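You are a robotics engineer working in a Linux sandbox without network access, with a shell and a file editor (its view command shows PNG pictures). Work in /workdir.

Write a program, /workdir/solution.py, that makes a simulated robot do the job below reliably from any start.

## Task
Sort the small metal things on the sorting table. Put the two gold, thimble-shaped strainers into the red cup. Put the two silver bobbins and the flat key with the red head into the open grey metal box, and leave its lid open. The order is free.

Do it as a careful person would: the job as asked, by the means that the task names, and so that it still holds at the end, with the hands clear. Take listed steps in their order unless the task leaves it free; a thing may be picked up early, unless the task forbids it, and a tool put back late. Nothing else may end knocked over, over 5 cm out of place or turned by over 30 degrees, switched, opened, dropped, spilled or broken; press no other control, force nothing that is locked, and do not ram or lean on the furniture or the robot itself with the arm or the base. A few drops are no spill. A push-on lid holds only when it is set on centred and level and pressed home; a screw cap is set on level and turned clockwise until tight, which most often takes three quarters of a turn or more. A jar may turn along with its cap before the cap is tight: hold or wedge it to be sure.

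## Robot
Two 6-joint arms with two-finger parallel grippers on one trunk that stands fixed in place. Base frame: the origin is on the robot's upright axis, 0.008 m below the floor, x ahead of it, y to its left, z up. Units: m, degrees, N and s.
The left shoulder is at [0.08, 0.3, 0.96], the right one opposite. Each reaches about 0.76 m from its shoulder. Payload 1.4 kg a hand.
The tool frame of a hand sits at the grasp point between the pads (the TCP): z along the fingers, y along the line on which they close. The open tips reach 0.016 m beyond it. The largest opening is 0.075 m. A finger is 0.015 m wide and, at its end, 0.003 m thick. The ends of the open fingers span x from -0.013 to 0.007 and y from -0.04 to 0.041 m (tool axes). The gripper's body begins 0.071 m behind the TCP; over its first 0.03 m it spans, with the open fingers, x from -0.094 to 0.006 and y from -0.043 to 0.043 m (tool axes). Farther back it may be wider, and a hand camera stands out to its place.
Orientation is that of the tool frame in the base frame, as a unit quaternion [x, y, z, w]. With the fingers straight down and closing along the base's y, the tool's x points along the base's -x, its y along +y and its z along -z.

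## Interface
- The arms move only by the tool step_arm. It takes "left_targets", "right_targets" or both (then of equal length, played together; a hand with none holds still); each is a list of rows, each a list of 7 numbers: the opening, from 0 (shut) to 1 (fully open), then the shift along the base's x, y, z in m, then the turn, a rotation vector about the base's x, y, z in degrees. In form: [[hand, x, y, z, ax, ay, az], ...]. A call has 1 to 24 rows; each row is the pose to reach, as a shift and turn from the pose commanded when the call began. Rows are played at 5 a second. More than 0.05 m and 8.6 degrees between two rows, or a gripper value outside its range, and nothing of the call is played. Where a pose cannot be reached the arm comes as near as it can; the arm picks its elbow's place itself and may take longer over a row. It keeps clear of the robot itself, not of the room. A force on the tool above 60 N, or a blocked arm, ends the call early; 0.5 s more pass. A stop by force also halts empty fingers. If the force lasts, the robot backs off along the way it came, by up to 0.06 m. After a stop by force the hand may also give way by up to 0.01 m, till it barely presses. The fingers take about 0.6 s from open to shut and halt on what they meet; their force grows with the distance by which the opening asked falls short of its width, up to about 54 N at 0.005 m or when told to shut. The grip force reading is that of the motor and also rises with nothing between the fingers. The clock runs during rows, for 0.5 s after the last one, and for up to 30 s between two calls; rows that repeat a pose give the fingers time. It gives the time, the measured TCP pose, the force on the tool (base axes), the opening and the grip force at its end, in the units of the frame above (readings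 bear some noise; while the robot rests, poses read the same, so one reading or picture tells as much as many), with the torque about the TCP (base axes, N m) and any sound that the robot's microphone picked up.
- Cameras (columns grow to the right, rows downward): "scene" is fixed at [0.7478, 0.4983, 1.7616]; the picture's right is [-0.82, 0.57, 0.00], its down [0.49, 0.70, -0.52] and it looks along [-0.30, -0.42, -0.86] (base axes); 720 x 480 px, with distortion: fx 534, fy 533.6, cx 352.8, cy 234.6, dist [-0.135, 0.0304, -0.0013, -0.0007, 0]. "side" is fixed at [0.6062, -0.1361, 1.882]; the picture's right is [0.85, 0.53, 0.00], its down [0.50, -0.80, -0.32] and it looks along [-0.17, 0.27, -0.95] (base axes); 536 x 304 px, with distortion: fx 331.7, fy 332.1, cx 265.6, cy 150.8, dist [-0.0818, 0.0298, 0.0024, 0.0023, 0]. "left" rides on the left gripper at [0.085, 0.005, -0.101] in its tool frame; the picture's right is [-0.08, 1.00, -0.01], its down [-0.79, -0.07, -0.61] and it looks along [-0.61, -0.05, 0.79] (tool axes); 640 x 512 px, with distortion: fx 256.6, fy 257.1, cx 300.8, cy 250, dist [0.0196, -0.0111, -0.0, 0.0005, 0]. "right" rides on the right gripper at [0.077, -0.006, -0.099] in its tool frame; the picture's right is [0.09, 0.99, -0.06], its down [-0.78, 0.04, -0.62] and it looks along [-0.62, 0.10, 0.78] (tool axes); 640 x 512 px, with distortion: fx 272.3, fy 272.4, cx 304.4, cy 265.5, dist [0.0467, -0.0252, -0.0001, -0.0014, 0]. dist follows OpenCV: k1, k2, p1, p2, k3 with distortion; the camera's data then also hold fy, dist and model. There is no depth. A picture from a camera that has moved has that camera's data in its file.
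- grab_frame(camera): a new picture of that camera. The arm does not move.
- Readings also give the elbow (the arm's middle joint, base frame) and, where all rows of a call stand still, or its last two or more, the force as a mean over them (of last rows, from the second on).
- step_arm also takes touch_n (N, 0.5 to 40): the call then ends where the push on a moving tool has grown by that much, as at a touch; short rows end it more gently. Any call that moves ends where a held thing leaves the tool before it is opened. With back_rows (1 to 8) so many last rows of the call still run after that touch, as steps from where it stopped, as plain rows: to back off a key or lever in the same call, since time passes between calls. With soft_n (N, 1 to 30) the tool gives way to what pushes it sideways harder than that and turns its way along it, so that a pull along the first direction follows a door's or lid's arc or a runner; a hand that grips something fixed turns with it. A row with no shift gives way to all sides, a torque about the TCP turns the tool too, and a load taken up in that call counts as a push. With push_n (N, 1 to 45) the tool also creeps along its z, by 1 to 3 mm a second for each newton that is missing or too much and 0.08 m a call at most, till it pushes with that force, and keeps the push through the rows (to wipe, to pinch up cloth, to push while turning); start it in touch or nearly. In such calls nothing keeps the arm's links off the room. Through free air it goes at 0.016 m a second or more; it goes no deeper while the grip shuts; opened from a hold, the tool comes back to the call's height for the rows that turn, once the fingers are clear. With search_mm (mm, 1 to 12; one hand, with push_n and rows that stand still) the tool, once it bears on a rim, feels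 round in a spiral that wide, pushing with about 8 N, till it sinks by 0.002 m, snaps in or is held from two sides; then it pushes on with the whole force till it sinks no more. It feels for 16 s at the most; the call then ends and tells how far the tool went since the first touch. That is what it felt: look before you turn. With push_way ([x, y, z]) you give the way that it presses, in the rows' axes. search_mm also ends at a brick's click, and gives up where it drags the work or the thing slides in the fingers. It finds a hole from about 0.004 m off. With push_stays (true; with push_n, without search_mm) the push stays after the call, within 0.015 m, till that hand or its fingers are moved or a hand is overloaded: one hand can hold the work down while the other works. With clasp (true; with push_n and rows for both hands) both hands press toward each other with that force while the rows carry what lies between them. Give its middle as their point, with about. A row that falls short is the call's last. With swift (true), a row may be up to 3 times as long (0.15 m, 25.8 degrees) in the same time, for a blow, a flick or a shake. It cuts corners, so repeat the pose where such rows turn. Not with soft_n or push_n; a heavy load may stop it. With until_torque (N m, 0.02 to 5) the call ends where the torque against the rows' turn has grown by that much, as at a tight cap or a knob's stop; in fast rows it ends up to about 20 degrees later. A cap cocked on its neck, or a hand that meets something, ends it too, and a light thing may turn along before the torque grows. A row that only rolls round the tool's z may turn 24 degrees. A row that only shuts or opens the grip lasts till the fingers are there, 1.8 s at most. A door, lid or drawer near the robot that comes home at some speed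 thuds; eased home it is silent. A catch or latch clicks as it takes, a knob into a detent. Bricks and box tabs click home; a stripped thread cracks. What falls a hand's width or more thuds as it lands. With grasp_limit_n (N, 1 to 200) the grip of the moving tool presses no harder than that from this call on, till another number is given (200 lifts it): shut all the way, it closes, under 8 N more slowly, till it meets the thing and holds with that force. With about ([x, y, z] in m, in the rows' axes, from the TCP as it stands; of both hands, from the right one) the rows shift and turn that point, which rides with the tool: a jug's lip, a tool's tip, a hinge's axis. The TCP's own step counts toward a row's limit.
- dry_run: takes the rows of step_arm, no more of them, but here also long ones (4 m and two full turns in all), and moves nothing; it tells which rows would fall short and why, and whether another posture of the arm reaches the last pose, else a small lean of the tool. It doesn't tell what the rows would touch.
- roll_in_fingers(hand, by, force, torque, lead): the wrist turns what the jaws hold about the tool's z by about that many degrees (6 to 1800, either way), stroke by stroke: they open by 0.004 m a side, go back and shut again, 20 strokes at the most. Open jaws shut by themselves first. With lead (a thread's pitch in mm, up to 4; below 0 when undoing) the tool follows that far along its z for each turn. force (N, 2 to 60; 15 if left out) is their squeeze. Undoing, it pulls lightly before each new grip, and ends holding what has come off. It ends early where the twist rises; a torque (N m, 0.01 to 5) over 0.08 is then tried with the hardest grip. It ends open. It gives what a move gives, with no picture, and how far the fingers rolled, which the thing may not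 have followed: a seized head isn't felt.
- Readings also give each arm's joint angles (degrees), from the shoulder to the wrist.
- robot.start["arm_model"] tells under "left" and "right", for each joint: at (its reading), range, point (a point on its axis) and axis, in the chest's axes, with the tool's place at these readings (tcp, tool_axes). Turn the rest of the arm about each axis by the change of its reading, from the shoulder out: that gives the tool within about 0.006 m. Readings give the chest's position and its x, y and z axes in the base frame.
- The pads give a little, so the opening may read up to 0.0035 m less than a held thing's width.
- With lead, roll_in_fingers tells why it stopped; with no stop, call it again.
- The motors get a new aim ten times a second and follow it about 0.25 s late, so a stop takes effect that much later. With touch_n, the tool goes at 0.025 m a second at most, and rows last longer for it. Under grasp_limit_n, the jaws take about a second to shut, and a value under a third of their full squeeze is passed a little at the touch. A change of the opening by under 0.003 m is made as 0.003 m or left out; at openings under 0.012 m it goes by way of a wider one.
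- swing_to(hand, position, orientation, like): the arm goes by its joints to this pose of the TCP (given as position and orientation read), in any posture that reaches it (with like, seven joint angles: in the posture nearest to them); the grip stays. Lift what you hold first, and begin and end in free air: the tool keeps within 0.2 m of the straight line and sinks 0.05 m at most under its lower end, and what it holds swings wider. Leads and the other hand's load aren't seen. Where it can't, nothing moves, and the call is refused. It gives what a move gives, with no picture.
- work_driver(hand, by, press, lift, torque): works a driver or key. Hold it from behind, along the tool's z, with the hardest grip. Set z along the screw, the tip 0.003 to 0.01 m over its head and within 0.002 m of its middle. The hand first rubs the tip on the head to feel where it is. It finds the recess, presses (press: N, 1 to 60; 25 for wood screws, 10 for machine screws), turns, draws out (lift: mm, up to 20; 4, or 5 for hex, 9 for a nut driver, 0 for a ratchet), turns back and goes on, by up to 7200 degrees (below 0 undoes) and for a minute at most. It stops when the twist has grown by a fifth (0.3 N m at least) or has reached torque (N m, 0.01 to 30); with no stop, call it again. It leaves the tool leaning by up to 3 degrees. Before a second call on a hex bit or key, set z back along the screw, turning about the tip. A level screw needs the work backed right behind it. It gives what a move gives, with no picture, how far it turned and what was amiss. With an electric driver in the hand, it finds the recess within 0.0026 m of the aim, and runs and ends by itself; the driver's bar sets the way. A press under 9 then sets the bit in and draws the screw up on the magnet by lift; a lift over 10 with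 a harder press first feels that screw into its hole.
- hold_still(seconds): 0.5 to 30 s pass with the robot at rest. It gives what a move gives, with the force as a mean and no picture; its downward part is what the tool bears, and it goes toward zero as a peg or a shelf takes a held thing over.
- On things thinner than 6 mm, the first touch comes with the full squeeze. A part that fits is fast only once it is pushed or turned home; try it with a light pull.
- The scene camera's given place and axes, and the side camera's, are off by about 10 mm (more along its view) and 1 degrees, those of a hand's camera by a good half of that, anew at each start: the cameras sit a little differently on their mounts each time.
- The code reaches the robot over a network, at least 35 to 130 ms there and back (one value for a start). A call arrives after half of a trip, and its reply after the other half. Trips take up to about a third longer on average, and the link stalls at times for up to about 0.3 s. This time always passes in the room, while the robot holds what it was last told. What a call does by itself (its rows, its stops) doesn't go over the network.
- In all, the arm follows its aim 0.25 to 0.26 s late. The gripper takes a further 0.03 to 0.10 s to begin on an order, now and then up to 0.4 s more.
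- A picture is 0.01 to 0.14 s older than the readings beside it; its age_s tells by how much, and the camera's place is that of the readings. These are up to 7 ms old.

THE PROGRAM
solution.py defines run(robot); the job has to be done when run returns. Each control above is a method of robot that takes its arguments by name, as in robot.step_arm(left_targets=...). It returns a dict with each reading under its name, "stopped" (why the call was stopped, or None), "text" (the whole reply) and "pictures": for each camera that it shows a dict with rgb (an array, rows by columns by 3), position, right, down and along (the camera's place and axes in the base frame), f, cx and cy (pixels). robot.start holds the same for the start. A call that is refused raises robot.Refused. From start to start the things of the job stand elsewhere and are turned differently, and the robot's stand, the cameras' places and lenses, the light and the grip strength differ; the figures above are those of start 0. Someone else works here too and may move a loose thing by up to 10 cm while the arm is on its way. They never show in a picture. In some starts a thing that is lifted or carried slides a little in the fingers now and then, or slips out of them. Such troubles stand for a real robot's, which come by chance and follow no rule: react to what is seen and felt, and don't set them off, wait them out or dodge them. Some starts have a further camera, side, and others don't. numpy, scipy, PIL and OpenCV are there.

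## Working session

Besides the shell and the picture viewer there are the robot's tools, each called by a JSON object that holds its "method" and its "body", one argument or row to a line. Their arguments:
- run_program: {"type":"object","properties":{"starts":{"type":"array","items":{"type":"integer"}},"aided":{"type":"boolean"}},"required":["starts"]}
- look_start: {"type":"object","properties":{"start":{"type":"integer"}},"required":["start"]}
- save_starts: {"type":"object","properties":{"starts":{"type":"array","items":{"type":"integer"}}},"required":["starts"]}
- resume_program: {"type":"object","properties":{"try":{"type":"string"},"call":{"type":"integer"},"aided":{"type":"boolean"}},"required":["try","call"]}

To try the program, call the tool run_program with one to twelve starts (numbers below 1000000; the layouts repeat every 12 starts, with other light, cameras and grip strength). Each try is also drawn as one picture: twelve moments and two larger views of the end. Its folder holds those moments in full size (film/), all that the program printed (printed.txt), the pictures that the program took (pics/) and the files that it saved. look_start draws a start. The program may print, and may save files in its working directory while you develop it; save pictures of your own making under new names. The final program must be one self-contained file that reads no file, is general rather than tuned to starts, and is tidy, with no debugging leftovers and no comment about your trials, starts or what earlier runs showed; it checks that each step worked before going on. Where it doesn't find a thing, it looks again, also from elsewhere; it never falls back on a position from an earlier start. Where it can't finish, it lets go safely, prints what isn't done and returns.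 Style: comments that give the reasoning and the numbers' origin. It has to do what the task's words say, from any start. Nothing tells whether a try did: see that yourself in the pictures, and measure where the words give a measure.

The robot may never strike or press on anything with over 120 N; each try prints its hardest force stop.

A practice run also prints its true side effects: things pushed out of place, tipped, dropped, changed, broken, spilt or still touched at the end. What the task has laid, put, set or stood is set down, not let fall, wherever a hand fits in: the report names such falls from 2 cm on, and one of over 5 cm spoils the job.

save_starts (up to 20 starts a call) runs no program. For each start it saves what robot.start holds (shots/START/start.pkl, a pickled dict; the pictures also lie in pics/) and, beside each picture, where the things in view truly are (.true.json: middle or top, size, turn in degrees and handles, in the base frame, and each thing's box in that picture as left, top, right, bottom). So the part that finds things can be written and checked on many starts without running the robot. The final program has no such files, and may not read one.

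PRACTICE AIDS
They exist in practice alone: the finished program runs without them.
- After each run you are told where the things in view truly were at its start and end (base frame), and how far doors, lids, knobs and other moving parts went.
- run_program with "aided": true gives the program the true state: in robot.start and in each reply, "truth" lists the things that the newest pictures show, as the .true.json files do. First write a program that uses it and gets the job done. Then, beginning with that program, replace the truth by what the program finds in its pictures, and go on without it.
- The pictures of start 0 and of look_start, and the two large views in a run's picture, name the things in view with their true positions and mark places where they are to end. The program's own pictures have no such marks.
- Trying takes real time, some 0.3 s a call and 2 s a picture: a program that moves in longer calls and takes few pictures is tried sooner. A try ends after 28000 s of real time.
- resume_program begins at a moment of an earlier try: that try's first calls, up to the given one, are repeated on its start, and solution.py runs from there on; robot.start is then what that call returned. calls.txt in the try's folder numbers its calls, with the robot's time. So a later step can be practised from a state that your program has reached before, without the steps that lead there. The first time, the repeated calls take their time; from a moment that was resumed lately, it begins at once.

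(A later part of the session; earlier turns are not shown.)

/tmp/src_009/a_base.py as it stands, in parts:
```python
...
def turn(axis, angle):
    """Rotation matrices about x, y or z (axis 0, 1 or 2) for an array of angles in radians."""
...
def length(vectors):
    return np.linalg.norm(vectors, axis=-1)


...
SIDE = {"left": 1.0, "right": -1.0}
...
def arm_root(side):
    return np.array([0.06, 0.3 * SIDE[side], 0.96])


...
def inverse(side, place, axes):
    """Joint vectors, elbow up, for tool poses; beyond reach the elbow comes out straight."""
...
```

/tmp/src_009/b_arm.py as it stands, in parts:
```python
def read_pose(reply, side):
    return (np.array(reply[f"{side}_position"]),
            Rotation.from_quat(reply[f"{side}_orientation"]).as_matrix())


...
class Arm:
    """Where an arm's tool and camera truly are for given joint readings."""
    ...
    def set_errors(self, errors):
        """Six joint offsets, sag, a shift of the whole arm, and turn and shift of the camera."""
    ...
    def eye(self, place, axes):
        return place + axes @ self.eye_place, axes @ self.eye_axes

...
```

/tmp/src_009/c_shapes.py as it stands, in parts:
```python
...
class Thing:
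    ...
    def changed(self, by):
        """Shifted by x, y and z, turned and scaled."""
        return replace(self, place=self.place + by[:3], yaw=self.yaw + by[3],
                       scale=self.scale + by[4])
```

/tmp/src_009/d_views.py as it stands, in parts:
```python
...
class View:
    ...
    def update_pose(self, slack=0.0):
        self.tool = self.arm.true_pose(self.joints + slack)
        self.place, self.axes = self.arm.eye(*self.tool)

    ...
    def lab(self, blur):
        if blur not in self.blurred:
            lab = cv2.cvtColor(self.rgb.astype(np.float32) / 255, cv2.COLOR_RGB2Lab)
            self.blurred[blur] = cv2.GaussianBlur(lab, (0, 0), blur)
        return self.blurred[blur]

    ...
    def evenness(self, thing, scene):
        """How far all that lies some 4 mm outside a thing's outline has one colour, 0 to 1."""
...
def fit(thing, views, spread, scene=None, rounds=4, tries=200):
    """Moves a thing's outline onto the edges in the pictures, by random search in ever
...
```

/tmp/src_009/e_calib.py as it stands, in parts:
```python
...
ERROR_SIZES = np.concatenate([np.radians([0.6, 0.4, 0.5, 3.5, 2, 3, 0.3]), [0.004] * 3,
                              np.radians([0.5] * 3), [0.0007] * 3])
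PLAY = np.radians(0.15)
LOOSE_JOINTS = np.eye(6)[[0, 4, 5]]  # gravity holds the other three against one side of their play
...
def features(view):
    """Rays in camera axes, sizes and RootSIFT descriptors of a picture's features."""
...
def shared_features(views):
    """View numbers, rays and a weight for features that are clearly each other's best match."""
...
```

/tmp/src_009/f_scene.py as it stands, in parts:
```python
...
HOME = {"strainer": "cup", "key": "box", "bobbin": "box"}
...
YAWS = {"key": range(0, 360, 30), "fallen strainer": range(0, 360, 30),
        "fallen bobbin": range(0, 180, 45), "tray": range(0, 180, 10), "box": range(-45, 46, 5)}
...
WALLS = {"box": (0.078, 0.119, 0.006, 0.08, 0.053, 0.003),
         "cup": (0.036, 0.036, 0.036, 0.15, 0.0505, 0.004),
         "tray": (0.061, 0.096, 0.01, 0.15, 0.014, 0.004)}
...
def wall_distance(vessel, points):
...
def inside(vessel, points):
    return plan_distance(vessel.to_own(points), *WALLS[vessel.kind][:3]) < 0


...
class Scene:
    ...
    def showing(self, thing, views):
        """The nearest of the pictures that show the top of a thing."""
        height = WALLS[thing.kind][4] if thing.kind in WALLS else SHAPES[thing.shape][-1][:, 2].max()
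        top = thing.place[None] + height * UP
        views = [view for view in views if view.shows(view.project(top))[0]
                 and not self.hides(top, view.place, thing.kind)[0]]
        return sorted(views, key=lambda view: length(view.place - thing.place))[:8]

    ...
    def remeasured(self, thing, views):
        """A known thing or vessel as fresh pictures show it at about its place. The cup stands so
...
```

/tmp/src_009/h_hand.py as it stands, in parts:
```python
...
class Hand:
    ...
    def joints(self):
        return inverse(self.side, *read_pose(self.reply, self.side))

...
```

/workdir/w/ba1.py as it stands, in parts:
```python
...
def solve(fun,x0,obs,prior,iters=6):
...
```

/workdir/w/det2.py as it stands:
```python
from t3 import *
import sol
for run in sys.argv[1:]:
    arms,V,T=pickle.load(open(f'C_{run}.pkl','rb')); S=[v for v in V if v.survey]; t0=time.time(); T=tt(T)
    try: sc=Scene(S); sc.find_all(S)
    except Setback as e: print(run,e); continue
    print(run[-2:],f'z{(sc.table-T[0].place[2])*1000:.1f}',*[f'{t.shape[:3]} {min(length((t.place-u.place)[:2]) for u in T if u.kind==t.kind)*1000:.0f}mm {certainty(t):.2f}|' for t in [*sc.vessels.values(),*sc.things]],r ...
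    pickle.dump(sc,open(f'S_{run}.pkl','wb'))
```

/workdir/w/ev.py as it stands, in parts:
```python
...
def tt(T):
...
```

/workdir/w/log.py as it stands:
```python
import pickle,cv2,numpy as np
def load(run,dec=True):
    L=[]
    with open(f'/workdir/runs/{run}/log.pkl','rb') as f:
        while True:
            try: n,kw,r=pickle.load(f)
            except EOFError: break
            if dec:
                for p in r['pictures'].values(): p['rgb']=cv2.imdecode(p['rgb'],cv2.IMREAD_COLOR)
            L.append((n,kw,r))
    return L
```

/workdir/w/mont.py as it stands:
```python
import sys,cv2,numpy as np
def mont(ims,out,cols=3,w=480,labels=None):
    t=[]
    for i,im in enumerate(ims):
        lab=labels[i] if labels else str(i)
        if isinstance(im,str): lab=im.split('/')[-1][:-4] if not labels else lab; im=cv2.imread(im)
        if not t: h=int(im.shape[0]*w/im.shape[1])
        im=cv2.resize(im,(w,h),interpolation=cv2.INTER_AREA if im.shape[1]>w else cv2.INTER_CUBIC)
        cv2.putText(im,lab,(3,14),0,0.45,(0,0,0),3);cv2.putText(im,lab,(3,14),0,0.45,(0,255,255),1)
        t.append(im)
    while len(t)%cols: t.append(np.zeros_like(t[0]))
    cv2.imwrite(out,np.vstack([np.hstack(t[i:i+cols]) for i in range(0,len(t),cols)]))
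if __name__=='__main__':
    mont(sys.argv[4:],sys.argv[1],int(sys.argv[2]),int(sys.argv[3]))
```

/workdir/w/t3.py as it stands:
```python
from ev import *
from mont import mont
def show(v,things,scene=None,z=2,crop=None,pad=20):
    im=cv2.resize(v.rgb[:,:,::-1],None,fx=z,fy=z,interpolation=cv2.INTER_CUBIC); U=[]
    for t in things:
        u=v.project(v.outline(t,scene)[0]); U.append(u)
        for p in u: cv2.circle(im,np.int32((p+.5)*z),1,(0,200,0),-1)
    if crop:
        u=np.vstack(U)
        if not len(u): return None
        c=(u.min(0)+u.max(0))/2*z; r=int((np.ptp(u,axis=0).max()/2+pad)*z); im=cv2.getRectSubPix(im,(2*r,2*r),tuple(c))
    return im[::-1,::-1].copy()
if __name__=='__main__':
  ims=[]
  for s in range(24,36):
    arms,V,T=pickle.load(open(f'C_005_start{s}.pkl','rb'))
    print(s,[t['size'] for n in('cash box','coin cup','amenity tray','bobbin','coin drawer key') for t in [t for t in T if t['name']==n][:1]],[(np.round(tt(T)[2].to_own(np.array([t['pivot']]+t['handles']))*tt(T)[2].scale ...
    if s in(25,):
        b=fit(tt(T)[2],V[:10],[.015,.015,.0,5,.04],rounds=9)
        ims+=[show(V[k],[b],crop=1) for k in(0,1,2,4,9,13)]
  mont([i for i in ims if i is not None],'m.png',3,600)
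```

View /workdir/w/m.png

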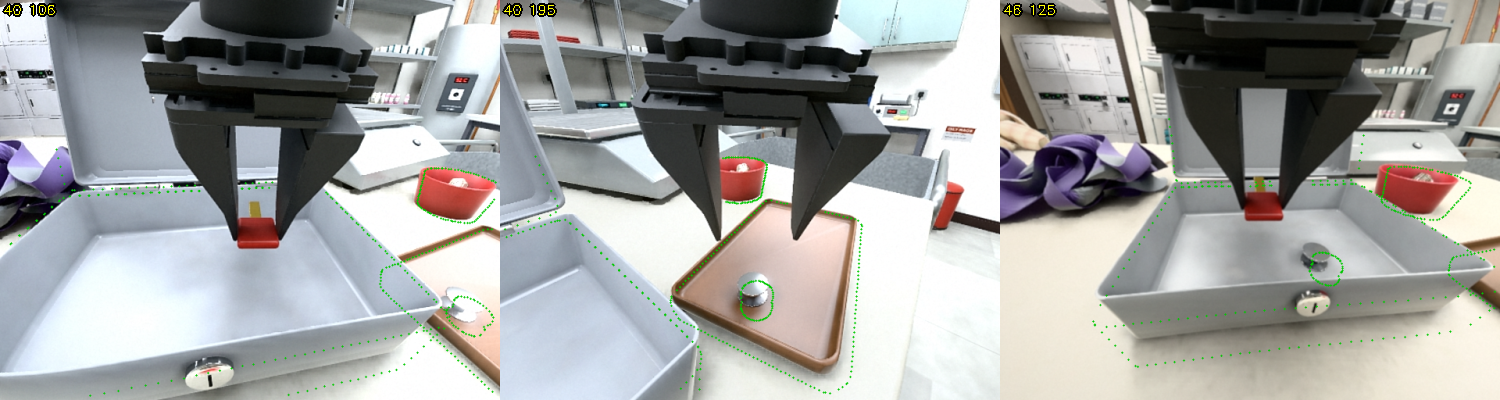

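```bash
cd /workdir/w && export OMP_NUM_THREADS=1 OPENBLAS_NUM_THREADS=1; cat > pe.py <<'EOF'
# per-view pose error against points triangulated from the survey
from t3 import *
from scipy.optimize import least_squares
def match(one,other):
    alike=one[2]@other[2].T; mine,theirs,back=np.arange(len(alike)),alike.argmax(1),alike.argmax(0); best=alike[mine,theirs]; alike[mine,theirs]=0
    c=(1-best<.64*(1-alike.max(1)))&(back[theirs]==mine); return mine[c],theirs[c]
def perr(run):
    arms,V,T=pickle.load(open(f'C_{run}.pkl','rb')); S=[v for v in V if v.survey]; FS=[features(v) for v in S]; out=[]
    for v in V[24:]:
        f=features(v); A=[];B=[];C=[];W=[]
        for s,g in zip(S,FS):
            i,j=match(f,g); A.append(f[0][i]); B.append(g[0][j]@s.axes.T); C.append(np.tile(s.place,(len(i),1))); W.append(1/np.hypot(1,(f[1][i]+g[1][j])/10))
        A,B,C=map(np.vstack,(A,B,C)); W=np.hstack(W); t0=v.tool
        def res(x):
            v.update_pose(np.radians(x)); a=A@v.axes.T; b=C-v.place; ca,cb=np.cross(a,b),np.cross(B,b)
            return (ca*B).sum(1)/np.hypot(length(ca),length(cb))*260*W
        x=np.zeros(6)
        for tol in (16,8,4,4,2,2,1,1,.5,.5):
            now=res(x); J=np.array([res(x+n)-now for n in np.eye(6)/1000])*1000; w=J*(tol/(tol**2+now**2))**2
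            H=w@J.T+np.eye(6); x-=np.linalg.solve(H,w@now+x)
        r=res(x); out.append((v.k,v.arm.side[0],np.degrees(v.joints),x,(v.tool[0]-t0[0])*1000,(abs(r)<1).sum(),np.sqrt(np.diag(np.linalg.inv(H))),t0[0]))
    return out
if __name__=='__main__':
  for run in sys.argv[1:]:
    o=perr(run); pickle.dump(o,open(f'P_{run}.pkl','wb'))
    if len(sys.argv)==2:
      for k,h,q,x,d,n,sd,p in o:
        if h=='l': print(k,np.int32(q),x,'tcp',np.int32(d.round()),n)
EOF
python3 pe.py 009_start40
```

```text
92 [-12  17  92  47   5 -25] [ 0.1 -0.3  0.5 -0.4 -0.1  0.1] tcp [-1  1 -1] 78
95 [-12  19  98  39   5 -25] [-0.2 -0.1  0.   0.2  0.1  0. ] tcp [-1 -1  1] 69
106 [-13  51  36  67   0  -3] [ 0.2 -0.2  0.8  0.7 -0.1 -0.6] tcp [-5  2 -2] 72
116 [-34  43  28  75  -1  -3] [-0.  -0.5  1.4 -0.6  0.  -0.4] tcp [-1  0 -2] 330
118 [-23  20  64  80   0 -12] [-0.1  0.1 -0.  -0.2 -0.2  0.3] tcp [ 0 -1  0] 339
120 [  1  23  55  84 -14  50] [-0.1  0.  -0.2  0.   0.1 -0. ] tcp [0 0 0] 196
122 [15 10 74 78 -3  5] [-0.4  0.2  0.1 -0.2  0.2 -0.2] tcp [ 1 -2 -1] 260
142 [ 18  25  54  84 -10  47] [-0.1 -0.2 -0.   0.1  0.3 -0.2] tcp [-1  0  1] 172
144 [-6 24 63 84 -2 -6] [-0.1  0.1 -0.3  0.1 -0.  -0.2] tcp [ 0 -1  1] 172
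146 [-20  27  49  82  11 -64] [ 0.1  0.2 -0.6  0.5 -0.   0.2] tcp [0 1 1] 286
148 [-33  39  35  81  -8  40] [ 0.1 -0.8  0.9 -0.1 -0.  -0.2] tcp [-2  2  2] 248
150 [-12  17  93  47   4 -23] [-0.4  0.1 -0.   0.   0.1 -0.1] tcp [-1 -2 -1] 101
153 [-11  20  98  39   5 -23] [-0.4  0.4 -0.4  0.3  0.2 -0.2] tcp [ 0 -2  0] 67
164 [-13  53  34  68   0  -3] [ 0.6  0.1  0.8  0.6 -0.6  0.3] tcp [-4  5 -4] 71
172 [-13  52  35  66   0  -3] [ 0.7  0.1  0.6  0.6 -0.6  0.4] tcp [-3  6 -4] 59
174 [ -3  12 100  40  -2   0] [-0.1 -0.4  0.5 -0.1  0.2  0.1] tcp [-2  0  0] 90
178 [ -3  13 105  32  -2   1] [ 0.2 -0.  -0.  -0.1 -0.3  0.1] tcp [0 0 0] 40
185 [-5 52 33 65 -3  4] [0.7 0.3 0.8 0.  0.4 0.3] tcp [-2  8 -7] 52
193 [-5 52 35 64 -3  4] [0.7 0.2 0.4 0.6 0.  0.1] tcp [-3  7 -5] 48
195 [-31  56  28  68  -8  19] [ 0.7 -0.1  0.9  0.1 -0.7 -0. ] tcp [ 0  6 -4] 100
197 [-34  41  32  73  -1  -3] [-0.  -0.7  1.6 -0.6 -0.1 -0.4] tcp [-2  1 -2] 331
199 [-23  20  64  79   0 -13] [-0.1  0.2 -0.2 -0.1 -0.2  0.3] tcp [ 1 -1  0] 302
201 [  0  23  54  84 -13  49] [-0.  -0.1 -0.1 -0.   0.  -0. ] tcp [0 0 1] 178
203 [15  9 76 78 -3  6] [-0.2 -0.1  0.5 -0.4  0.1  0.1] tcp [ 0 -1 -1] 250
223 [17 24 56 83 -9 47] [-0.   0.5 -0.5  0.   0.2 -0.1] tcp [ 2  1 -1] 159
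225 [-6 24 64 83 -2 -6] [ 0.1 -0.  -0.2  0.1 -0.1  0.1] tcp [0 0 1] 148
227 [-20  28  48  82  11 -63] [ 0.1  0.1 -0.5  0.5 -0.1  0.2] tcp [-1  1  1] 264
229 [-33  40  32  82  -8  41] [ 0.1 -0.5  0.5  0.1  0.  -0.2] tcp [-1  2  2] 282
231 [-30  55  30  67 -10  19] [ 0.1  0.3  0.8 -0.6 -0.5 -0.2] tcp [ 0 -1 -6] 87
234 [-31  57  34  61  -5   9] [ 0.1 -0.6  0.7  0.9 -0.1 -0.5] tcp [-4  3  1] 52
240 [-16  57  28  60   0  -6] [ 0.2  0.   0.5  1.3 -0.3 -0.5] tcp [-6  3 -4] 39
247 [-17  56  30  58   1  -6] [ 0.4  0.3  0.3  0.6 -0.1  0.1] tcp [-2  5 -5] 35
249 [-34  42  30  74   0  -3] [-0.4 -0.7  1.4 -0.4  0.3 -0.9] tcp [-4 -2 -1] 346
251 [-23  20  65  79   0 -13] [-0.3  0.1 -0.  -0.1 -0.1  0. ] tcp [ 0 -2  0] 308
253 [  1  23  54  83 -14  50] [-0.   0.1 -0.2  0.  -0.   0. ] tcp [1 0 0] 178
255 [15  9 75 78 -3  5] [-0.1 -0.1  0.6 -0.4  0.1  0.2] tcp [ 0  0 -2] 242
```

```bash
cd /workdir/w && export OMP_NUM_THREADS=1 OPENBLAS_NUM_THREADS=1; (python3 pe.py 009_start{36,37,38,39,41} >/dev/null 2>&1 & python3 pe.py 009_start{42..47} > /dev/null 2>&1; wait); cat > pe2.py <<'EOF'
from t3 import *
for run in sys.argv[1:]:
    o=pickle.load(open(f'P_{run}.pkl','rb'))
    for h in 'lr':
        F=[e for e in o if e[1]==h and e[2][1]>48 and e[5]>35]
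        if F: print(run[-2:],h,len(F),'dq',np.mean([e[3] for e in F],0),'tcp',np.mean([e[4]@turn(2,np.radians(e[2][0])) for e in F],0),'sd',np.std([e[4]@turn(2,np.radians(e[2][0])) for e in F],0))
EOF
python3 pe2.py 009_start{36..47}
```

```text
36 l 6 dq [ 0.1  0.  -0.1  0.  -0.   0.1] tcp [0.1 0.4 0.1] sd [0.4 1.3 0.7]
36 r 2 dq [-0.2 -0.2  0.1  0.1  0.  -0.1] tcp [-0.5 -2.1  1.9] sd [0.4 0.5 0.9]
37 l 3 dq [ 0.2 -0.1  0.2  0.  -0.  -0. ] tcp [-0.5  1.5  0.4] sd [0.3 1.1 0.8]
37 r 4 dq [-0.2  0.2  0.1 -0.2  0.2 -0.2] tcp [ 0.3 -1.3 -2.2] sd [0.8 1.8 2. ]
38 l 3 dq [ 0.2 -0.5  0.7  0.5 -0.3 -0.2] tcp [-4.1  0.4  0.4] sd [2.  0.5 1.2]
38 r 4 dq [-0.1 -0.1  0.   0.1  0.  -0. ] tcp [-0.4 -1.5  0.4] sd [1.  1.4 1.5]
39 l 2 dq [-0.5 -0.3  0.6  0.7 -0.3 -0.2] tcp [-4.7 -5.6 -0.7] sd [0.1 0.3 0.4]
39 r 5 dq [-0.6  0.2 -0.1  0.   0.3 -0.2] tcp [ 0.1 -6.1 -1.2] sd [0.4 1.5 0.9]
40 l 9 dq [ 0.5  0.   0.7  0.5 -0.3 -0.1] tcp [-4.   3.3 -3.8] sd [1.9 2.8 2.2]
40 r 4 dq [-0.3  0.   0.4 -0.2 -0.1 -0.1] tcp [-0.4 -3.9 -2.7] sd [0.4 2.2 0.8]
41 l 4 dq [-0.1  0.1  0.1  0.2 -0.2 -0. ] tcp [-1.1 -1.4 -1.2] sd [1.5 2.4 1.3]
41 r 4 dq [-0.1 -0.1  0.3 -0.2  0.2 -0.1] tcp [ 0.1 -0.8  0.3] sd [0.7 1.2 1.4]
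42 l 7 dq [-0.  -0.1  0.3 -0.1  0.1 -0. ] tcp [-0.3 -0.2 -0.2] sd [0.6 1.6 1.1]
42 r 4 dq [-0.2  0.1 -0.   0.2  0.1  0. ] tcp [-0.6 -1.6 -2.1] sd [0.3 1.9 1.1]
43 l 7 dq [ 0.1  0.1 -0.  -0.  -0.1  0.1] tcp [ 0.1  0.3 -0.9] sd [1.1 2.9 2.3]
44 l 2 dq [-0.3 -0.2  0.   0.1  0.1 -0.1] tcp [-0.6 -3.1  1.2] sd [0.  0.3 0.4]
44 r 2 dq [-0.1 -0.1 -0.1  0.2 -0.  -0. ] tcp [-0.3 -1.7  1.6] sd [0.1 1.8 0.2]
45 l 8 dq [-0.2  0.4 -0.3  0.  -0.1  0. ] tcp [ 0.3 -2.  -2.4] sd [0.8 2.1 1.9]
45 r 4 dq [ 0.1 -0.3  0.4 -0.1  0.1 -0.1] tcp [-0.4  1.4  0.6] sd [0.7 1.2 0.9]
46 l 6 dq [-0.2  0.   0.6  0.   0.  -0.1] tcp [-1.6 -1.7 -3.2] sd [1.3 1.3 1.8]
46 r 3 dq [ 0.  -0.1  0.1  0.1 -0.2  0. ] tcp [-0.4 -0.3  0.4] sd [0.6 1.5 1. ]
47 l 8 dq [-0.1 -0.1  0.   0.   0.  -0.1] tcp [-0.3 -1.1  1. ] sd [0.9 2.3 0.8]
47 r 3 dq [ 0.2 -0.4  0.4  0.  -0.2  0.2] tcp [-1.1  2.4  2.3] sd [0.3 1.6 1.6]
```

```bash
cd /workdir/w && export OMP_NUM_THREADS=1 OPENBLAS_NUM_THREADS=1; cat > ce.py <<'EOF'
# calibration experiments: all views of a run, with and without further parameters
from t3 import *
import os
def je(self,place,joints=None):
    reach = length((place - arm_root(self.side))[..., :2]); return self.offsets + self.sag * reach[..., None] * np.eye(6)[1]
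def solve(arms,views,numbers,rays,sharp,extra,u0=None):
    NE=len(extra(views[0].joints))
    def misses(u):
        e,g,s=np.split(u,[32,32+2*NE])
        for a,o,gg in zip(arms,e.reshape(-1,16),g.reshape(2,NE)): a.set_errors(o*ERROR_SIZES); a.g=gg
        for v,o in zip(views,s.reshape(-1,3)): v.update_pose(PLAY*o@LOOSE_JOINTS+(v.arm.g@extra(v.joints) if NE else 0))
        P=np.array([v.place for v in views])[numbers]; t=np.einsum("knij,knj->kni",np.array([v.axes for v in views])[numbers],rays); c=np.cross(t,P[1]-P[0])
        return (c[0]*t[1]).sum(1)/np.hypot(*length(c))*260*sharp
    u=np.zeros(32+2*NE+3*len(views))
    for tol in (16,8,4,2,2,1,1,.5,.5,.5):
        now=misses(u); J=np.array([misses(u+n)-now for n in np.eye(len(u))/1000])*1000; w=J*(tol/(tol**2+now**2))**2
        u-=np.linalg.solve(w@J.T+np.eye(len(u)),w@now+u)
    r=misses(u); return u,(r**2/(.25+r**2)).sum(),(u**2).sum(),NE
Q0=np.radians([0,27,93,60,0,0])
EX={'none':lambda q:np.zeros((0,6)),'gain':lambda q:np.diag(q-Q0)*.02}
if __name__=='__main__':
  for run in sys.argv[1:]:
    arms,V,T=pickle.load(open(f'C_{run}.pkl','rb')); arms=list(arms.values())
    W=V[:24]
    for v in V[24:]:
        if min(np.abs(v.joints-w.joints).max() for w in W if w.arm is v.arm)>np.radians(10): W.append(v)
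    n,r,s=shared_features(W)
    for name,ex in EX.items():
        u,c,p,NE=solve(arms,W,n,r,s,ex)
        print(run[-2:],len(W),name,round(c),round(p),'gain%',u[32:32+2*NE]*2,'slack rms',u[32+2*NE:].reshape(-1,3).std(0),'sag',np.degrees([a.sag for a in arms]),flush=True)
EOF
(python3 ce.py 009_start{38,39,46} > /tmp/d1.txt 2>&1 & python3 ce.py 009_start{40,45,47} > /tmp/d2.txt 2>&1; wait); cat /tmp/d1.txt /tmp/d2.txt
```

```text
38 46 none 23164 121 gain% [] slack rms [1.1 0.7 0.6] sag [1.6 1.6]
38 46 gain 23134 104 gain% [-0.2 -0.1 -0.5 -0.6 -0.7 -0.2 -0.4 -0.2 -0.2 -0.3 -0.6 -0.2] slack rms [1.1 0.7 0.5] sag [0.9 1.4]
39 42 none 17469 107 gain% [] slack rms [1.  0.7 0.6] sag [1.5 1.8]
39 42 gain 17438 82 gain% [-0.  -0.2 -0.6 -0.8  0.2 -0.4 -0.4 -0.3 -0.4 -0.5 -0.8 -0.2] slack rms [1.  0.6 0.5] sag [0.8 1.4]
46 47 none 20807 101 gain% [] slack rms [0.9 0.6 0.6] sag [1.9 1.8]
46 47 gain 20775 75 gain% [-0.3 -0.1 -0.4 -0.5 -0.4 -0.3 -0.1 -0.7 -0.9 -0.7 -0.4 -0.2] slack rms [0.9 0.5 0.5] sag [1.4 1.3]
40 45 none 18903 109 gain% [] slack rms [0.9 0.6 0.6] sag [2.2 1.9]
40 45 gain 18843 83 gain% [-0.1  0.5 -0.6 -0.9 -0.3 -0.3 -0.5 -0.3 -0.6 -0.7 -0.8 -0.3] slack rms [0.9 0.5 0.7] sag [1.  1.3]
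45 45 none 21425 113 gain% [] slack rms [0.9 0.7 0.5] sag [2.1 1.2]
45 45 gain 21387 83 gain% [-0.2  0.4 -0.1 -0.5 -0.8 -0.2 -0.2 -0.5 -0.5 -0.6 -0.6 -0.2] slack rms [0.9 0.6 0.5] sag [1.1 1. ]
47 41 none 16365 75 gain% [] slack rms [0.8 0.6 0.6] sag [1.5 1.3]
47 41 gain 16299 52 gain% [-0.4 -0.6 -0.5 -0.5 -0.8 -0.3 -0.3 -0.8 -0.5 -0.6 -0.6 -0.1] slack rms [0.7 0.5 0.6] sag [1.4 1.2]
```

```bash
cd /workdir/w && export OMP_NUM_THREADS=1 OPENBLAS_NUM_THREADS=1; cat > ce2.py <<'EOF'
from t3 import *
from log import load
import os
def hyst(run):
    L=load(run,False); s={h:np.zeros(6) for h in SIDE}; last=L[0][2]; H={}
    for k,(n,kw,r) in enumerate(L):
        if n=='step_arm':
            h='left' if 'left_targets' in kw else 'right'; R=np.array(kw[h+'_targets']); p,a=read_pose(last,h)
            Q=inverse(h,p+R[:,1:4],Rotation.from_rotvec(R[:,4:],degrees=True).as_matrix()@a); q0=inverse(h,p,a); q1=inverse(h,*read_pose(r,h))
            Q=Q+np.linspace(0,1,len(Q)+1)[1:,None].clip(0,(len(Q)-1)/len(Q))*len(Q)/(len(Q)-1)*(q1-Q[-1])
            for q in Q: s[h]=np.clip(s[h]+(q-q0)/np.radians(.15),-1,1); q0=q
            last=r
        elif n=='grab_frame': H[k]=s[kw['camera']].copy()
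    return H
def solve(arms,views,numbers,rays,sharp,extra,play=np.eye(6)[[0,4,5]]*PLAY):
    NE=len(extra(views[0])); X=[extra(v) for v in views]
    def misses(u):
        e,g,s=np.split(u,[32,32+2*NE])
        for a,o,gg in zip(arms,e.reshape(-1,16),g.reshape(2,NE)): a.set_errors(o*ERROR_SIZES); a.g=gg
        for v,o,x in zip(views,s.reshape(len(views),-1),X): v.update_pose(o@play+(v.arm.g@x if NE else 0))
        P=np.array([v.place for v in views])[numbers]; t=np.einsum("knij,knj->kni",np.array([v.axes for v in views])[numbers],rays); c=np.cross(t,P[1]-P[0])
        return (c[0]*t[1]).sum(1)/np.hypot(*length(c))*260*sharp
    u=np.zeros(32+2*NE+len(play)*len(views))
    for tol in (16,8,4,2,2,1,1,.5,.5,.5):
        now=misses(u); J=np.array([misses(u+n)-now for n in np.eye(len(u))/1000])*1000; w=J*(tol/(tol**2+now**2))**2
        u-=np.linalg.solve(w@J.T+np.eye(len(u)),w@now+u)
    r=misses(u); return u,(r**2/(.25+r**2)).sum(),(u**2).sum(),NE
Q0=np.radians([0,27,93,60,0,0])
EX={'hyst':lambda v:np.diag(v.h)*np.radians(.15),'both':lambda v:np.vstack([np.diag(v.h)*np.radians(.15),np.diag(v.joints-Q0)*.015])}
def get(run):
    arms,V,T=pickle.load(open(f'C_{run}.pkl','rb')); arms=list(arms.values()); H=hyst(run)
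    for v in V: v.h=H[v.k]
    W=V[:24]
    for v in V[24:]:
        if min(np.abs(v.joints-w.joints).max() for w in W if w.arm is v.arm)>np.radians(10): W.append(v)
    if not os.path.exists(f'M_{run}.pkl'): pickle.dump(shared_features(W),open(f'M_{run}.pkl','wb'))
    return arms,V,W,pickle.load(open(f'M_{run}.pkl','rb'))
if __name__=='__main__':
  for run in sys.argv[1:]:
    arms,V,W,M=get(run)
    for name,ex in EX.items():
        u,c,p,NE=solve(arms,W,*M,ex); g=u[32:32+2*NE].reshape(2,NE)
        print(run[-2:],name,round(c),round(p),'.01deg',np.int32(g[:,:6].ravel()*15),'permil',np.int32(g[:,6:].ravel()*15),'slack',u[32+2*NE:].reshape(-1,3).std(0),'sag',np.degrees([a.sag for a in arms]),flush=True)
EOF
(python3 ce2.py 009_start{38,39,46} > /tmp/d1.txt 2>&1 & python3 ce2.py 009_start{40,45,47} > /tmp/d2.txt 2>&1; wait); cat /tmp/d1.txt /tmp/d2.txt
```

```text
38 hyst 23103 73 .01deg [-19  -1  -2  -1  -9  -8 -13  -2  -1  -1  -9  -3] permil [] slack [0.6 0.6 0.6] sag [1.7 1.6]
38 both 23090 64 .01deg [-19  -1  -2  -1  -6  -5 -13  -2  -1  -1  -6  -3] permil [ 1  2 -1 -3 -4 -1 -2  0 -1 -2 -4  0] slack [0.6 0.6 0.5] sag [1.  1.4]
39 hyst 17439 74 .01deg [-17  -2  -3  -3  -4  -4  -4  -1  -1   0  -8  -3] permil [] slack [0.8 0.5 0.5] sag [1.5 1.9]
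39 both 17414 64 .01deg [-18  -1  -2  -2  -4   1  -5   0  -1   0  -5  -2] permil [ 3  0 -4 -5  1 -2 -2  0 -2 -4 -5 -1] slack [0.7 0.5 0.5] sag [0.8 1.4]
46 hyst 20737 53 .01deg [-19  -1  -4  -3  -5  -8 -11  -3  -3  -1  -5  -5] permil [] slack [0.5 0.5 0.4] sag [1.9 1.9]
46 both 20726 48 .01deg [-17  -2  -6  -5  -5  -6 -12  -2  -3  -1  -7  -5] permil [ 0  4  1  1 -1 -1 -1  0 -4 -4  2  0] slack [0.5 0.5 0.4] sag [1.6 1.4]
40 hyst 18814 79 .01deg [-13   0  -1  -5 -10  -6 -14  -3  -2  -2  -7  -3] permil [] slack [0.6 0.5 0.6] sag [2.  1.9]
40 both 18773 62 .01deg [-14  -3  -4  -4  -9  -2 -13  -2  -4  -2  -2  -3] permil [ 2 11  0 -3  1 -2 -2  2 -1 -5 -7  0] slack [0.6 0.5 0.6] sag [1.  1.3]
45 hyst 21337 58 .01deg [-16   0  -2   0  -7  -5 -13  -3  -2  -3  -6  -5] permil [] slack [0.4 0.5 0.3] sag [2.2 1.2]
45 both 21304 42 .01deg [-15  -1  -5   0 -11  -4 -13  -3  -1  -2  -4  -3] permil [ 0  9  2 -2  2  0  0 -1 -2 -3 -6  0] slack [0.4 0.4 0.3] sag [1.2 0.9]
47 hyst 16311 38 .01deg [-13  -3   0   0 -10  -6  -9  -3  -1  -2  -8  -3] permil [] slack [0.3 0.4 0.5] sag [1.6 1.3]
47 both 16267 27 .01deg [-12  -3   0   0  -8  -4 -10  -1   0   0  -7  -3] permil [-2 -3 -4 -6 -4 -1 -2 -6 -4 -5 -2  0] slack [0.3 0.3 0.5] sag [1.2 1.3]
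```

```bash
cd /workdir/w && export OMP_NUM_THREADS=1 OPENBLAS_NUM_THREADS=1; cat held.py mont.py; cat > held2.py <<'EOF'
from t3 import *
from log import load
import glob
ims=[];lab=[]
for run in sys.argv[1:]:
    L=load(run,False); new=False; row=[]
    for k,(n,kw,r) in enumerate(L):
        if n=='step_arm':
            h='left' if 'left_targets' in kw else 'right'; shut=kw[h+'_targets'][-1][0]==0
            if 'grasp_limit_n' in kw: new=shut
        elif n=='grab_frame' and new:
            new=False; p=r['pictures'][h]; im=cv2.imdecode(p['rgb'],cv2.IMREAD_COLOR)[:,:,::-1]; a=Arm(h,L[0][2]); c=(np.array([0,0,.012])-a.mount_place)@a.mount_axes; u=c[:2]/c[2]*p['f']+[p['cx'],p['cy']]
            row.append((L[k-1][2][h+'_finger_gap'],k,cv2.getRectSubPix(np.ascontiguousarray(im),(110,110),tuple(map(float,u)))[::-1,::-1].copy()))
    for g,k,im in sorted(row,key=lambda r:r[:2])[:5]: ims.append(im); lab.append(f'{run[-2:]} {k}')
mont(ims,'m.png',10,140,lab)
EOF
python3 held2.py 009_start{36..47}
```

```text
from ev import *
from log import load
import glob
# where the held thing truly is in the estimated tool frame, call by call
for run in sys.argv[1:]:
    L=load(run,False); arms=pickle.load(open(f'C_{run}.pkl','rb'))[0]; print(run); prev={}; ref=None; n=0
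    for k,(nm,kw,r) in enumerate(L):
        if nm!='step_arm': continue
        h='left' if 'left_targets' in kw else 'right'; q=inverse(h,*read_pose(r,h)); p,R=arms[h].true_pose(q); dq=np.degrees(q-prev.get(h,q)); prev[h]=q
        if kw[h+'_targets'][-1][0]>0 or r[h+'_finger_gap']<.005: ref=None; continue
        t=min(r['truth'],key=lambda t:length(t['centre']-p)); d=(t['centre']-p)@R
        if length(d)>.04: continue
        if ref is None: ref=d; n+=1
        if n>3: break
        print(k,h[0],t['name'][:6],(R@(d-ref))@yawed(arms[h].bearing(p))*1000,'dq',np.clip(dq,-9,9),'elb',round(np.degrees(q[2])),r[h+'_joint angles'][3],'fk',round(length(forward(h,q)[0]-read_pose(r,h)[0])*1000,1))
import sys,cv2,numpy as np
def mont(ims,out,cols=3,w=480,labels=None):
    t=[]
    for i,im in enumerate(ims):
        lab=labels[i] if labels else str(i)
        if isinstance(im,str): lab=im.split('/')[-1][:-4] if not labels else lab; im=cv2.imread(im)
        if not t: h=int(im.shape[0]*w/im.shape[1])
        im=cv2.resize(im,(w,h),interpolation=cv2.INTER_AREA if im.shape[1]>w else cv2.INTER_CUBIC)
        cv2.putText(im,lab,(3,14),0,0.45,(0,0,0),3);cv2.putText(im,lab,(3,14),0,0.45,(0,255,255),1)
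        t.append(im)
    while len(t)%cols: t.append(np.zeros_like(t[0]))
    cv2.imwrite(out,np.vstack([np.hstack(t[i:i+cols]) for i in range(0,len(t),cols)]))
if __name__=='__main__':
    mont(sys.argv[4:],sys.argv[1],int(sys.argv[2]),int(sys.argv[3]))
```

View /workdir/w/m.png

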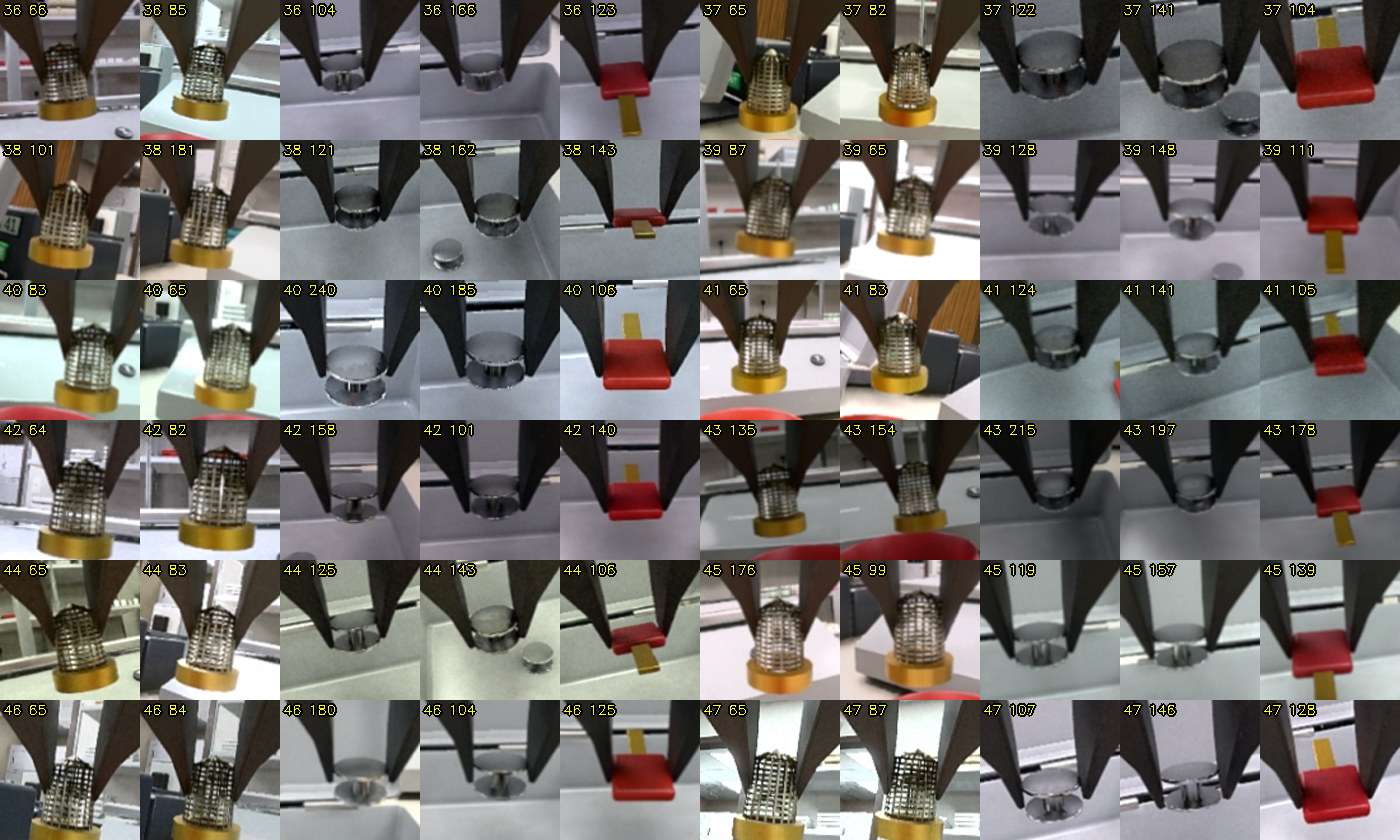

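```bash
cd /workdir/w && export OMP_NUM_THREADS=1 OPENBLAS_NUM_THREADS=1; cat > ce3.py <<'EOF'
from ce2 import *
B=np.radians([.14,.02,.02,.02,.07,.05])
def sub(W,M,idx):
    n,r,s=M; m=np.full(len(W),-1); m[idx]=np.arange(len(idx)); nn=m[n]; ok=(nn>=0).all(0); return [W[i] for i in idx],nn[:,ok],r[:,ok],s[ok]
none=lambda v:np.zeros((0,6)); gain=lambda v:np.diag(v.joints-Q0)*.005
for run in sys.argv[1:]:
    arms,V,W,M=get(run); out=run[-2:]
    for v in W: v.q=v.joints.copy()
    def H(on):
        for v in W: v.joints=v.q-on*B*v.h
    H(1); solve(arms,W,*M,gain,np.eye(6)*np.radians(.1)); ref=np.array([v.tool[0] for v in W]); refR=np.array([v.tool[1] for v in W])
    far=[i for i in range(24,len(W)) if W[i].joints[1]>np.radians(48)]
    pick=[min(F,key=lambda i:W[i].joints[0]*SIDE[a.side]) for a in arms for F in [[i for i in far if W[i].arm is a]] if F]
    test=[i for i in range(24,len(W)) if i not in pick and W[i].tool[0][2]<1.0]
    for name,h,ex,add,pl in (('now',0,none,[],.15),('hyst',1,none,[],.08),('h+gain',1,gain,[],.08),('h+far',1,none,pick,.08),('h+g+far',1,gain,pick,.08)):
        H(h); solve(arms,*sub(W,M,list(range(24))+add),ex,np.eye(6)[[0,4,5]]*np.radians(pl))
        P=np.array([v.tool[0] for v in W[:24]]); R=Rotation.from_matrix(refR[:24]@np.swapaxes([v.tool[1] for v in W[:24]],1,2)).mean(); t=ref[:24].mean(0)-R.apply(P.mean(0))
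        for v in W: v.update_pose(v.arm.g@ex(v) if len(v.arm.g) else 0)
        e=length(R.apply([W[i].tool[0] for i in test])+t-ref[test])*1000; out+=f' | {name} {np.sqrt((e**2).mean()):.1f} {e.max():.1f}'
    print(out,flush=True)
EOF
(python3 ce3.py 009_start{36,38,39,41,43,46} > /tmp/d1.txt 2>&1 & python3 ce3.py 009_start{37,40,42,44,45,47} > /tmp/d2.txt 2>&1; wait); cat /tmp/d1.txt /tmp/d2.txt
```

```text
36 | now 1.5 1.9 | hyst 1.1 2.0 | h+gain 1.2 1.9 | h+far 0.9 1.8 | h+g+far 1.0 1.7
38 | now 1.5 1.9 | hyst 1.2 2.2 | h+gain 1.2 2.1 | h+far 1.0 1.9 | h+g+far 1.0 1.8
39 | now 2.2 4.7 | hyst 2.7 6.8 | h+gain 2.5 6.4 | h+far 2.9 7.0 | h+g+far 2.8 6.8
/workdir/w/ce2.py:10: RuntimeWarning: invalid value encountered in divide
  Q=Q+np.linspace(0,1,len(Q)+1)[1:,None].clip(0,(len(Q)-1)/len(Q))*len(Q)/(len(Q)-1)*(q1-Q[-1])
numpy/linalg/_linalg.py:2431: RuntimeWarning: invalid value encountered in det
  r = _umath_linalg.det(a, signature=signature)
Traceback (most recent call last):
  File "/workdir/w/ce3.py", line 17, in <module>
    P=np.array([v.tool[0] for v in W[:24]]); R=Rotation.from_matrix(refR[:24]@np.swapaxes([v.tool[1] for v in W[:24]],1,2)).mean(); t=ref[:24].mean(0)-R.apply(P.mean(0))
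                                               ~~~~~~~~~~~~~~~~~~~~^^^^^^^^^^^^^^^^^^^^^^^^^^^^^^^^^^^^^^^^^^^^^^^^^^^^^^^^
  File "scipy/spatial/transform/_rotation.pyx", line 1159, in scipy.spatial.transform._rotation.Rotation.from_matrix
numpy.linalg.LinAlgError: SVD did not converge
37 | now 1.6 2.7 | hyst 0.9 1.6 | h+gain 0.8 1.4 | h+far 1.0 1.8 | h+g+far 1.0 1.6
40 | now 2.7 4.8 | hyst 2.8 4.6 | h+gain 2.8 4.9 | h+far 2.6 4.4 | h+g+far 2.7 4.6
42 | now 1.7 3.0 | hyst 1.3 2.7 | h+gain 1.4 2.8 | h+far 1.3 2.9 | h+g+far 1.5 3.1
44 | now 1.5 2.5 | hyst 0.9 1.9 | h+gain 0.7 1.4 | h+far 0.7 1.2 | h+g+far 0.8 1.0
45 | now 2.6 4.6 | hyst 2.0 3.2 | h+gain 1.7 2.8 | h+far 1.9 3.2 | h+g+far 1.6 3.0
47 | now 1.6 1.9 | hyst 1.0 1.7 | h+gain 0.8 1.3 | h+far 1.0 1.7 | h+g+far 0.9 1.6
```

```bash
cd /workdir/w && export OMP_NUM_THREADS=1 OPENBLAS_NUM_THREADS=1; (python3 det2.py 009_start{36..41} > /tmp/d1.txt 2>&1 & python3 det2.py 009_start{42..47} > /tmp/d2.txt 2>&1; wait); cat /tmp/d1.txt /tmp/d2.txt | sed 's/ [0-3]mm//g'
cat > t8.py <<'EOF'
from t3 import *
rng=np.random.default_rng(1); R={}
def old(t,v,sc): return sc.remeasured(t,[v])
def mk(stages,zf):
    def f(t,v,sc):
        for sh,n in stages: t=fit(t,[v],sh*np.array([.005,.005,.004*(t.kind in zf)*min(1,1/sh),4*(t.shape in YAWS)*min(1,1/sh),0]),sc,4,n)
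        return t
    return f
FN={'old':old,'wide':mk([(1.8,800),(.4,200)],WALLS)}
fn=FN[sys.argv[1]]
for run in sys.argv[2:]:
    arms,V,T=pickle.load(open(f'C_{run}.pkl','rb')); sc=pickle.load(open(f'S_{run}.pkl','rb')); dz=np.mean([sc.vessels[t.kind].place-t.place for t in tt(T) if t.kind in WALLS],0)
    for v in V:
        if v.survey: continue
        TT=[replace(t,place=t.place+dz,scale=sc.vessels[t.kind].scale if t.kind in WALLS else 1) for t in tt(v.truth)]
        for t in TT:
            if t.kind in WALLS: sc.vessels[t.kind]=t
        for t in TT:
            if v.tool[0][2]>1 or length((t.place-v.tool[0])[:2])>(.09 if t.kind in 'box tray' else .06) or t.place[2]>sc.table+.012: continue
            w=t.kind+''.join(' in '+k for k,u in sc.vessels.items() if t.kind in HOME and inside(u,t.place))
            f=fn(t.changed(np.r_[rng.normal(size=2)*.001,0,0,0]),v,sc); B=[]
            for k in range(4):
                a=rng.uniform(0,7); d=rng.uniform(.03,.1); g=t.changed(np.r_[d*np.cos(a),d*np.sin(a),0,0,0])
                if t.kind in HOME and (min(length(g.place-u.place) for u in TT if u.kind in HOME)<.03 or min(wall_distance(u,g.place) for u in sc.vessels.values())<.015): continue
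                B.append(fn(g,v,sc).match)
            R.setdefault(w,[]).append((f.match,length((f.place-t.place)[:2])*1000,v.evenness(f,sc),B))
        v.blurred={}
for w,r in sorted(R.items()):
    print(w,len(r),'true',np.int32(100*np.percentile([x[0] for x in r],[0,3,10,50])),'err',np.percentile([x[1] for x in r],[50,90,100]),'false',np.int32(100*np.percentile(sum([x[3] for x in r],[0]),[50,90,97,100])))
EOF
(python3 t8.py old 009_start{36..47} > /tmp/d1.txt 2>&1 & python3 t8.py wide 009_start{36..47} > /tmp/d2.txt 2>&1; wait); cat /tmp/d1.txt; echo; cat /tmp/d2.txt
```

```text
36 z-4.5 box 1.47| cup 1.87| tra 1.69| key 1.49| str 2.13| str 1.54| bob 1.83| bob 1.57| 24
37 z-5.1 box 1.65| cup 1.62| tra 1.54| key 1.27| str 2.40| str 1.54| bob 1.53| bob 1.50| 25
38 z-3.6 box 1.66| cup 1.80| tra 1.56| key 1.78| str 1.97| str 1.66| bob 1.71| bob 1.59| 26
39 z-5.6 box 1.43| cup 1.83| tra 1.50| key 1.60| str 1.99| str 1.41| bob 1.85| bob 1.68| 25
40 z-5.8 box 1.67| cup 1.73| tra 1.46| key 1.77| str 1.90| str 1.57| bob 1.58| bob 1.56| 24
41 z-5.1 box 1.52| cup 1.72| tra 1.48| key 1.54| str 2.03| str 1.58| bob 1.76| bob 1.43| 24
42 z-6.4 box 1.55| cup 4mm 1.73| tra 1.64| key 1.49| str 1.80| str 1.41| bob 1.82| bob 1.73| 24
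43 z-6.1 box 4mm 1.42| cup 1.47| tra 1.53| key 1.29| str 2.14| str 1.30| bob 1.60| bob 8mm 1.07| 24
44 z-4.1 box 1.39| cup 1.91| tra 1.76| key 1.58| str 1.93| str 1.74| bob 1.88| bob 1.86| 23
45 z-6.3 box 1.52| cup 1.83| tra 1.56| key 1.36| str 1.49| str 1.20| bob 1.79| bob 1.67| 24
46 z-4.5 box 1.53| cup 1.68| tra 1.46| key 1.67| str 2.04| str 1.60| bob 1.78| bob 1.44| 25
47 z-3.6 box 1.53| cup 1.88| tra 1.66| key 1.83| str 2.23| str 1.69| bob 2.10| bob 1.96| 22
bobbin 28 true [20 22 27 33] err [3.7 5.  6.3] false [ 6 10 12 23]
bobbin in box 38 true [ 8  8 10 21] err [ 2.   6.1 12.4] false [ 4  9 12 17]
bobbin in tray 27 true [11 17 28 33] err [ 1.9 10.5 12.7] false [ 6 13 14 17]
box 74 true [11 13 16 27] err [ 3.7 10.8 12.3] false [11 19 23 29]
cup 48 true [44 45 46 49] err [ 2.   6.  10.1] false [11 17 23 36]
key 31 true [36 37 39 45] err [4.7 5.9 7.2] false [ 7 12 16 20]
key in box 18 true [12 15 25 43] err [ 2.9  9.9 13. ] false [ 6 15 17 22]
strainer 24 true [36 38 38 49] err [3.4 6.5 8.8] false [ 9 14 20 23]
strainer in cup 48 true [ 0  0  0 30] err [ 3.3  7.4 12.2] false [ 2 12 19 25]
strainer in tray 26 true [27 27 29 37] err [3.3 5.  6.9] false [ 8 14 21 25]
tray 52 true [31 33 35 42] err [ 2.6  5.7 12.4] false [10 23 27 30]

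bobbin 28 true [14 19 26 33] err [3.7 4.9 5.8] false [ 7 12 15 23]
bobbin in box 38 true [ 8  9 12 23] err [ 2.  13.3 15.1] false [ 6 10 14 27]
bobbin in tray 27 true [20 26 28 33] err [ 2.  12.2 13.7] false [ 7 14 18 19]
box 74 true [21 25 30 35] err [ 2.8 12.2 15.7] false [15 23 27 33]
cup 48 true [44 45 46 49] err [ 2.1  6.  10. ] false [13 23 30 38]
key 31 true [36 37 39 45] err [4.7 5.9 7.2] false [ 8 14 17 20]
key in box 18 true [28 32 37 44] err [ 2.9 15.7 17.2] false [ 9 15 18 21]
strainer 24 true [36 38 38 49] err [3.5 6.5 8.8] false [ 9 17 25 29]
strainer in cup 48 true [ 0  0 17 30] err [ 3.4 12.1 19.1] false [ 1 13 21 25]
strainer in tray 26 true [27 27 29 37] err [3.3 5.1 6.9] false [10 16 22 25]
tray 52 true [34 36 38 44] err [ 2.   6.  11.1] false [15 29 33 41]
```

```bash
cd /workdir/w && export OMP_NUM_THREADS=1 OPENBLAS_NUM_THREADS=1; cat > zb.py <<'EOF'
from t3 import *
A=[];B=[];C=[]
for run in sys.argv[1:]:
    arms,V,T=pickle.load(open(f'C_{run}.pkl','rb')); sc=pickle.load(open(f'S_{run}.pkl','rb')); S=V[:24]; T=tt(T); z=[];d=[]
    for t in T:
        u=min([*sc.things,*sc.vessels.values()],key=lambda u:length(u.place-t.place)+(u.kind!=t.kind)); W=sc.showing(u,S)
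        f=fit(u,W,[.003,.003,.004,2*(u.shape in YAWS),.03],sc,8,400); z.append((f.place[2]-u.place[2])*1000); d.append((f.place-t.place)*1000)
    A.append(z); B.append(d)
print([t.shape for t in T]); print(np.array(A)); print(np.median(A,0)); print(np.median(B,0).T)
EOF
python3 zb.py 009_start{36..47}
```

```text
['bobbin', 'bobbin', 'box', 'cup', 'key', 'strainer', 'strainer', 'tray']
[[ 2.5  1.6  1.6 -1.5  3.   1.9  1.1  0.1]
 [ 3.2  1.5  0.7 -2.9  3.4 -0.4  2.5 -0.1]
 [ 0.8  0.4  2.1 -1.5  1.4  1.1  0.8  0.2]
 [ 1.   1.5  0.9 -1.   2.2  2.3  2.5 -0.3]
 [ 1.2  0.1 -1.  -3.5  1.8  3.2  0.1 -0.3]
 [ 4.2  0.5 -0.1 -2.   2.5  2.3  1.   0.2]
 [ 3.2  1.  -0.5 -3.6  3.6  3.9  2.5  0.3]
 [ 5.4  1.8  1.6 -3.8  3.8 -0.6 -0.8 -0.2]
 [ 1.6  2.   2.8 -0.9  2.   2.9  1.5 -0. ]
 [ 3.   2.3  0.8  1.4  3.6  5.   2.2  1.1]
 [ 2.2  1.   1.5 -3.1  1.7 -1.7  0.5  0.7]
 [ 2.  -0.3  2.  -2.6  2.5 -0.8  0.5 -0.6]]
[ 2.4  1.2  1.2 -2.3  2.5  2.1  1.1  0.1]
[[-1.3 -0.5  0.5  0.6 -1.  -0.9 -0.2 -1.4]
 [ 0.  -0.1 -0.4 -0.3  0.  -0.4 -0.2 -0.3]
 [-2.4 -4.  -4.4 -6.8 -2.4 -2.7 -3.6 -5.1]]
```

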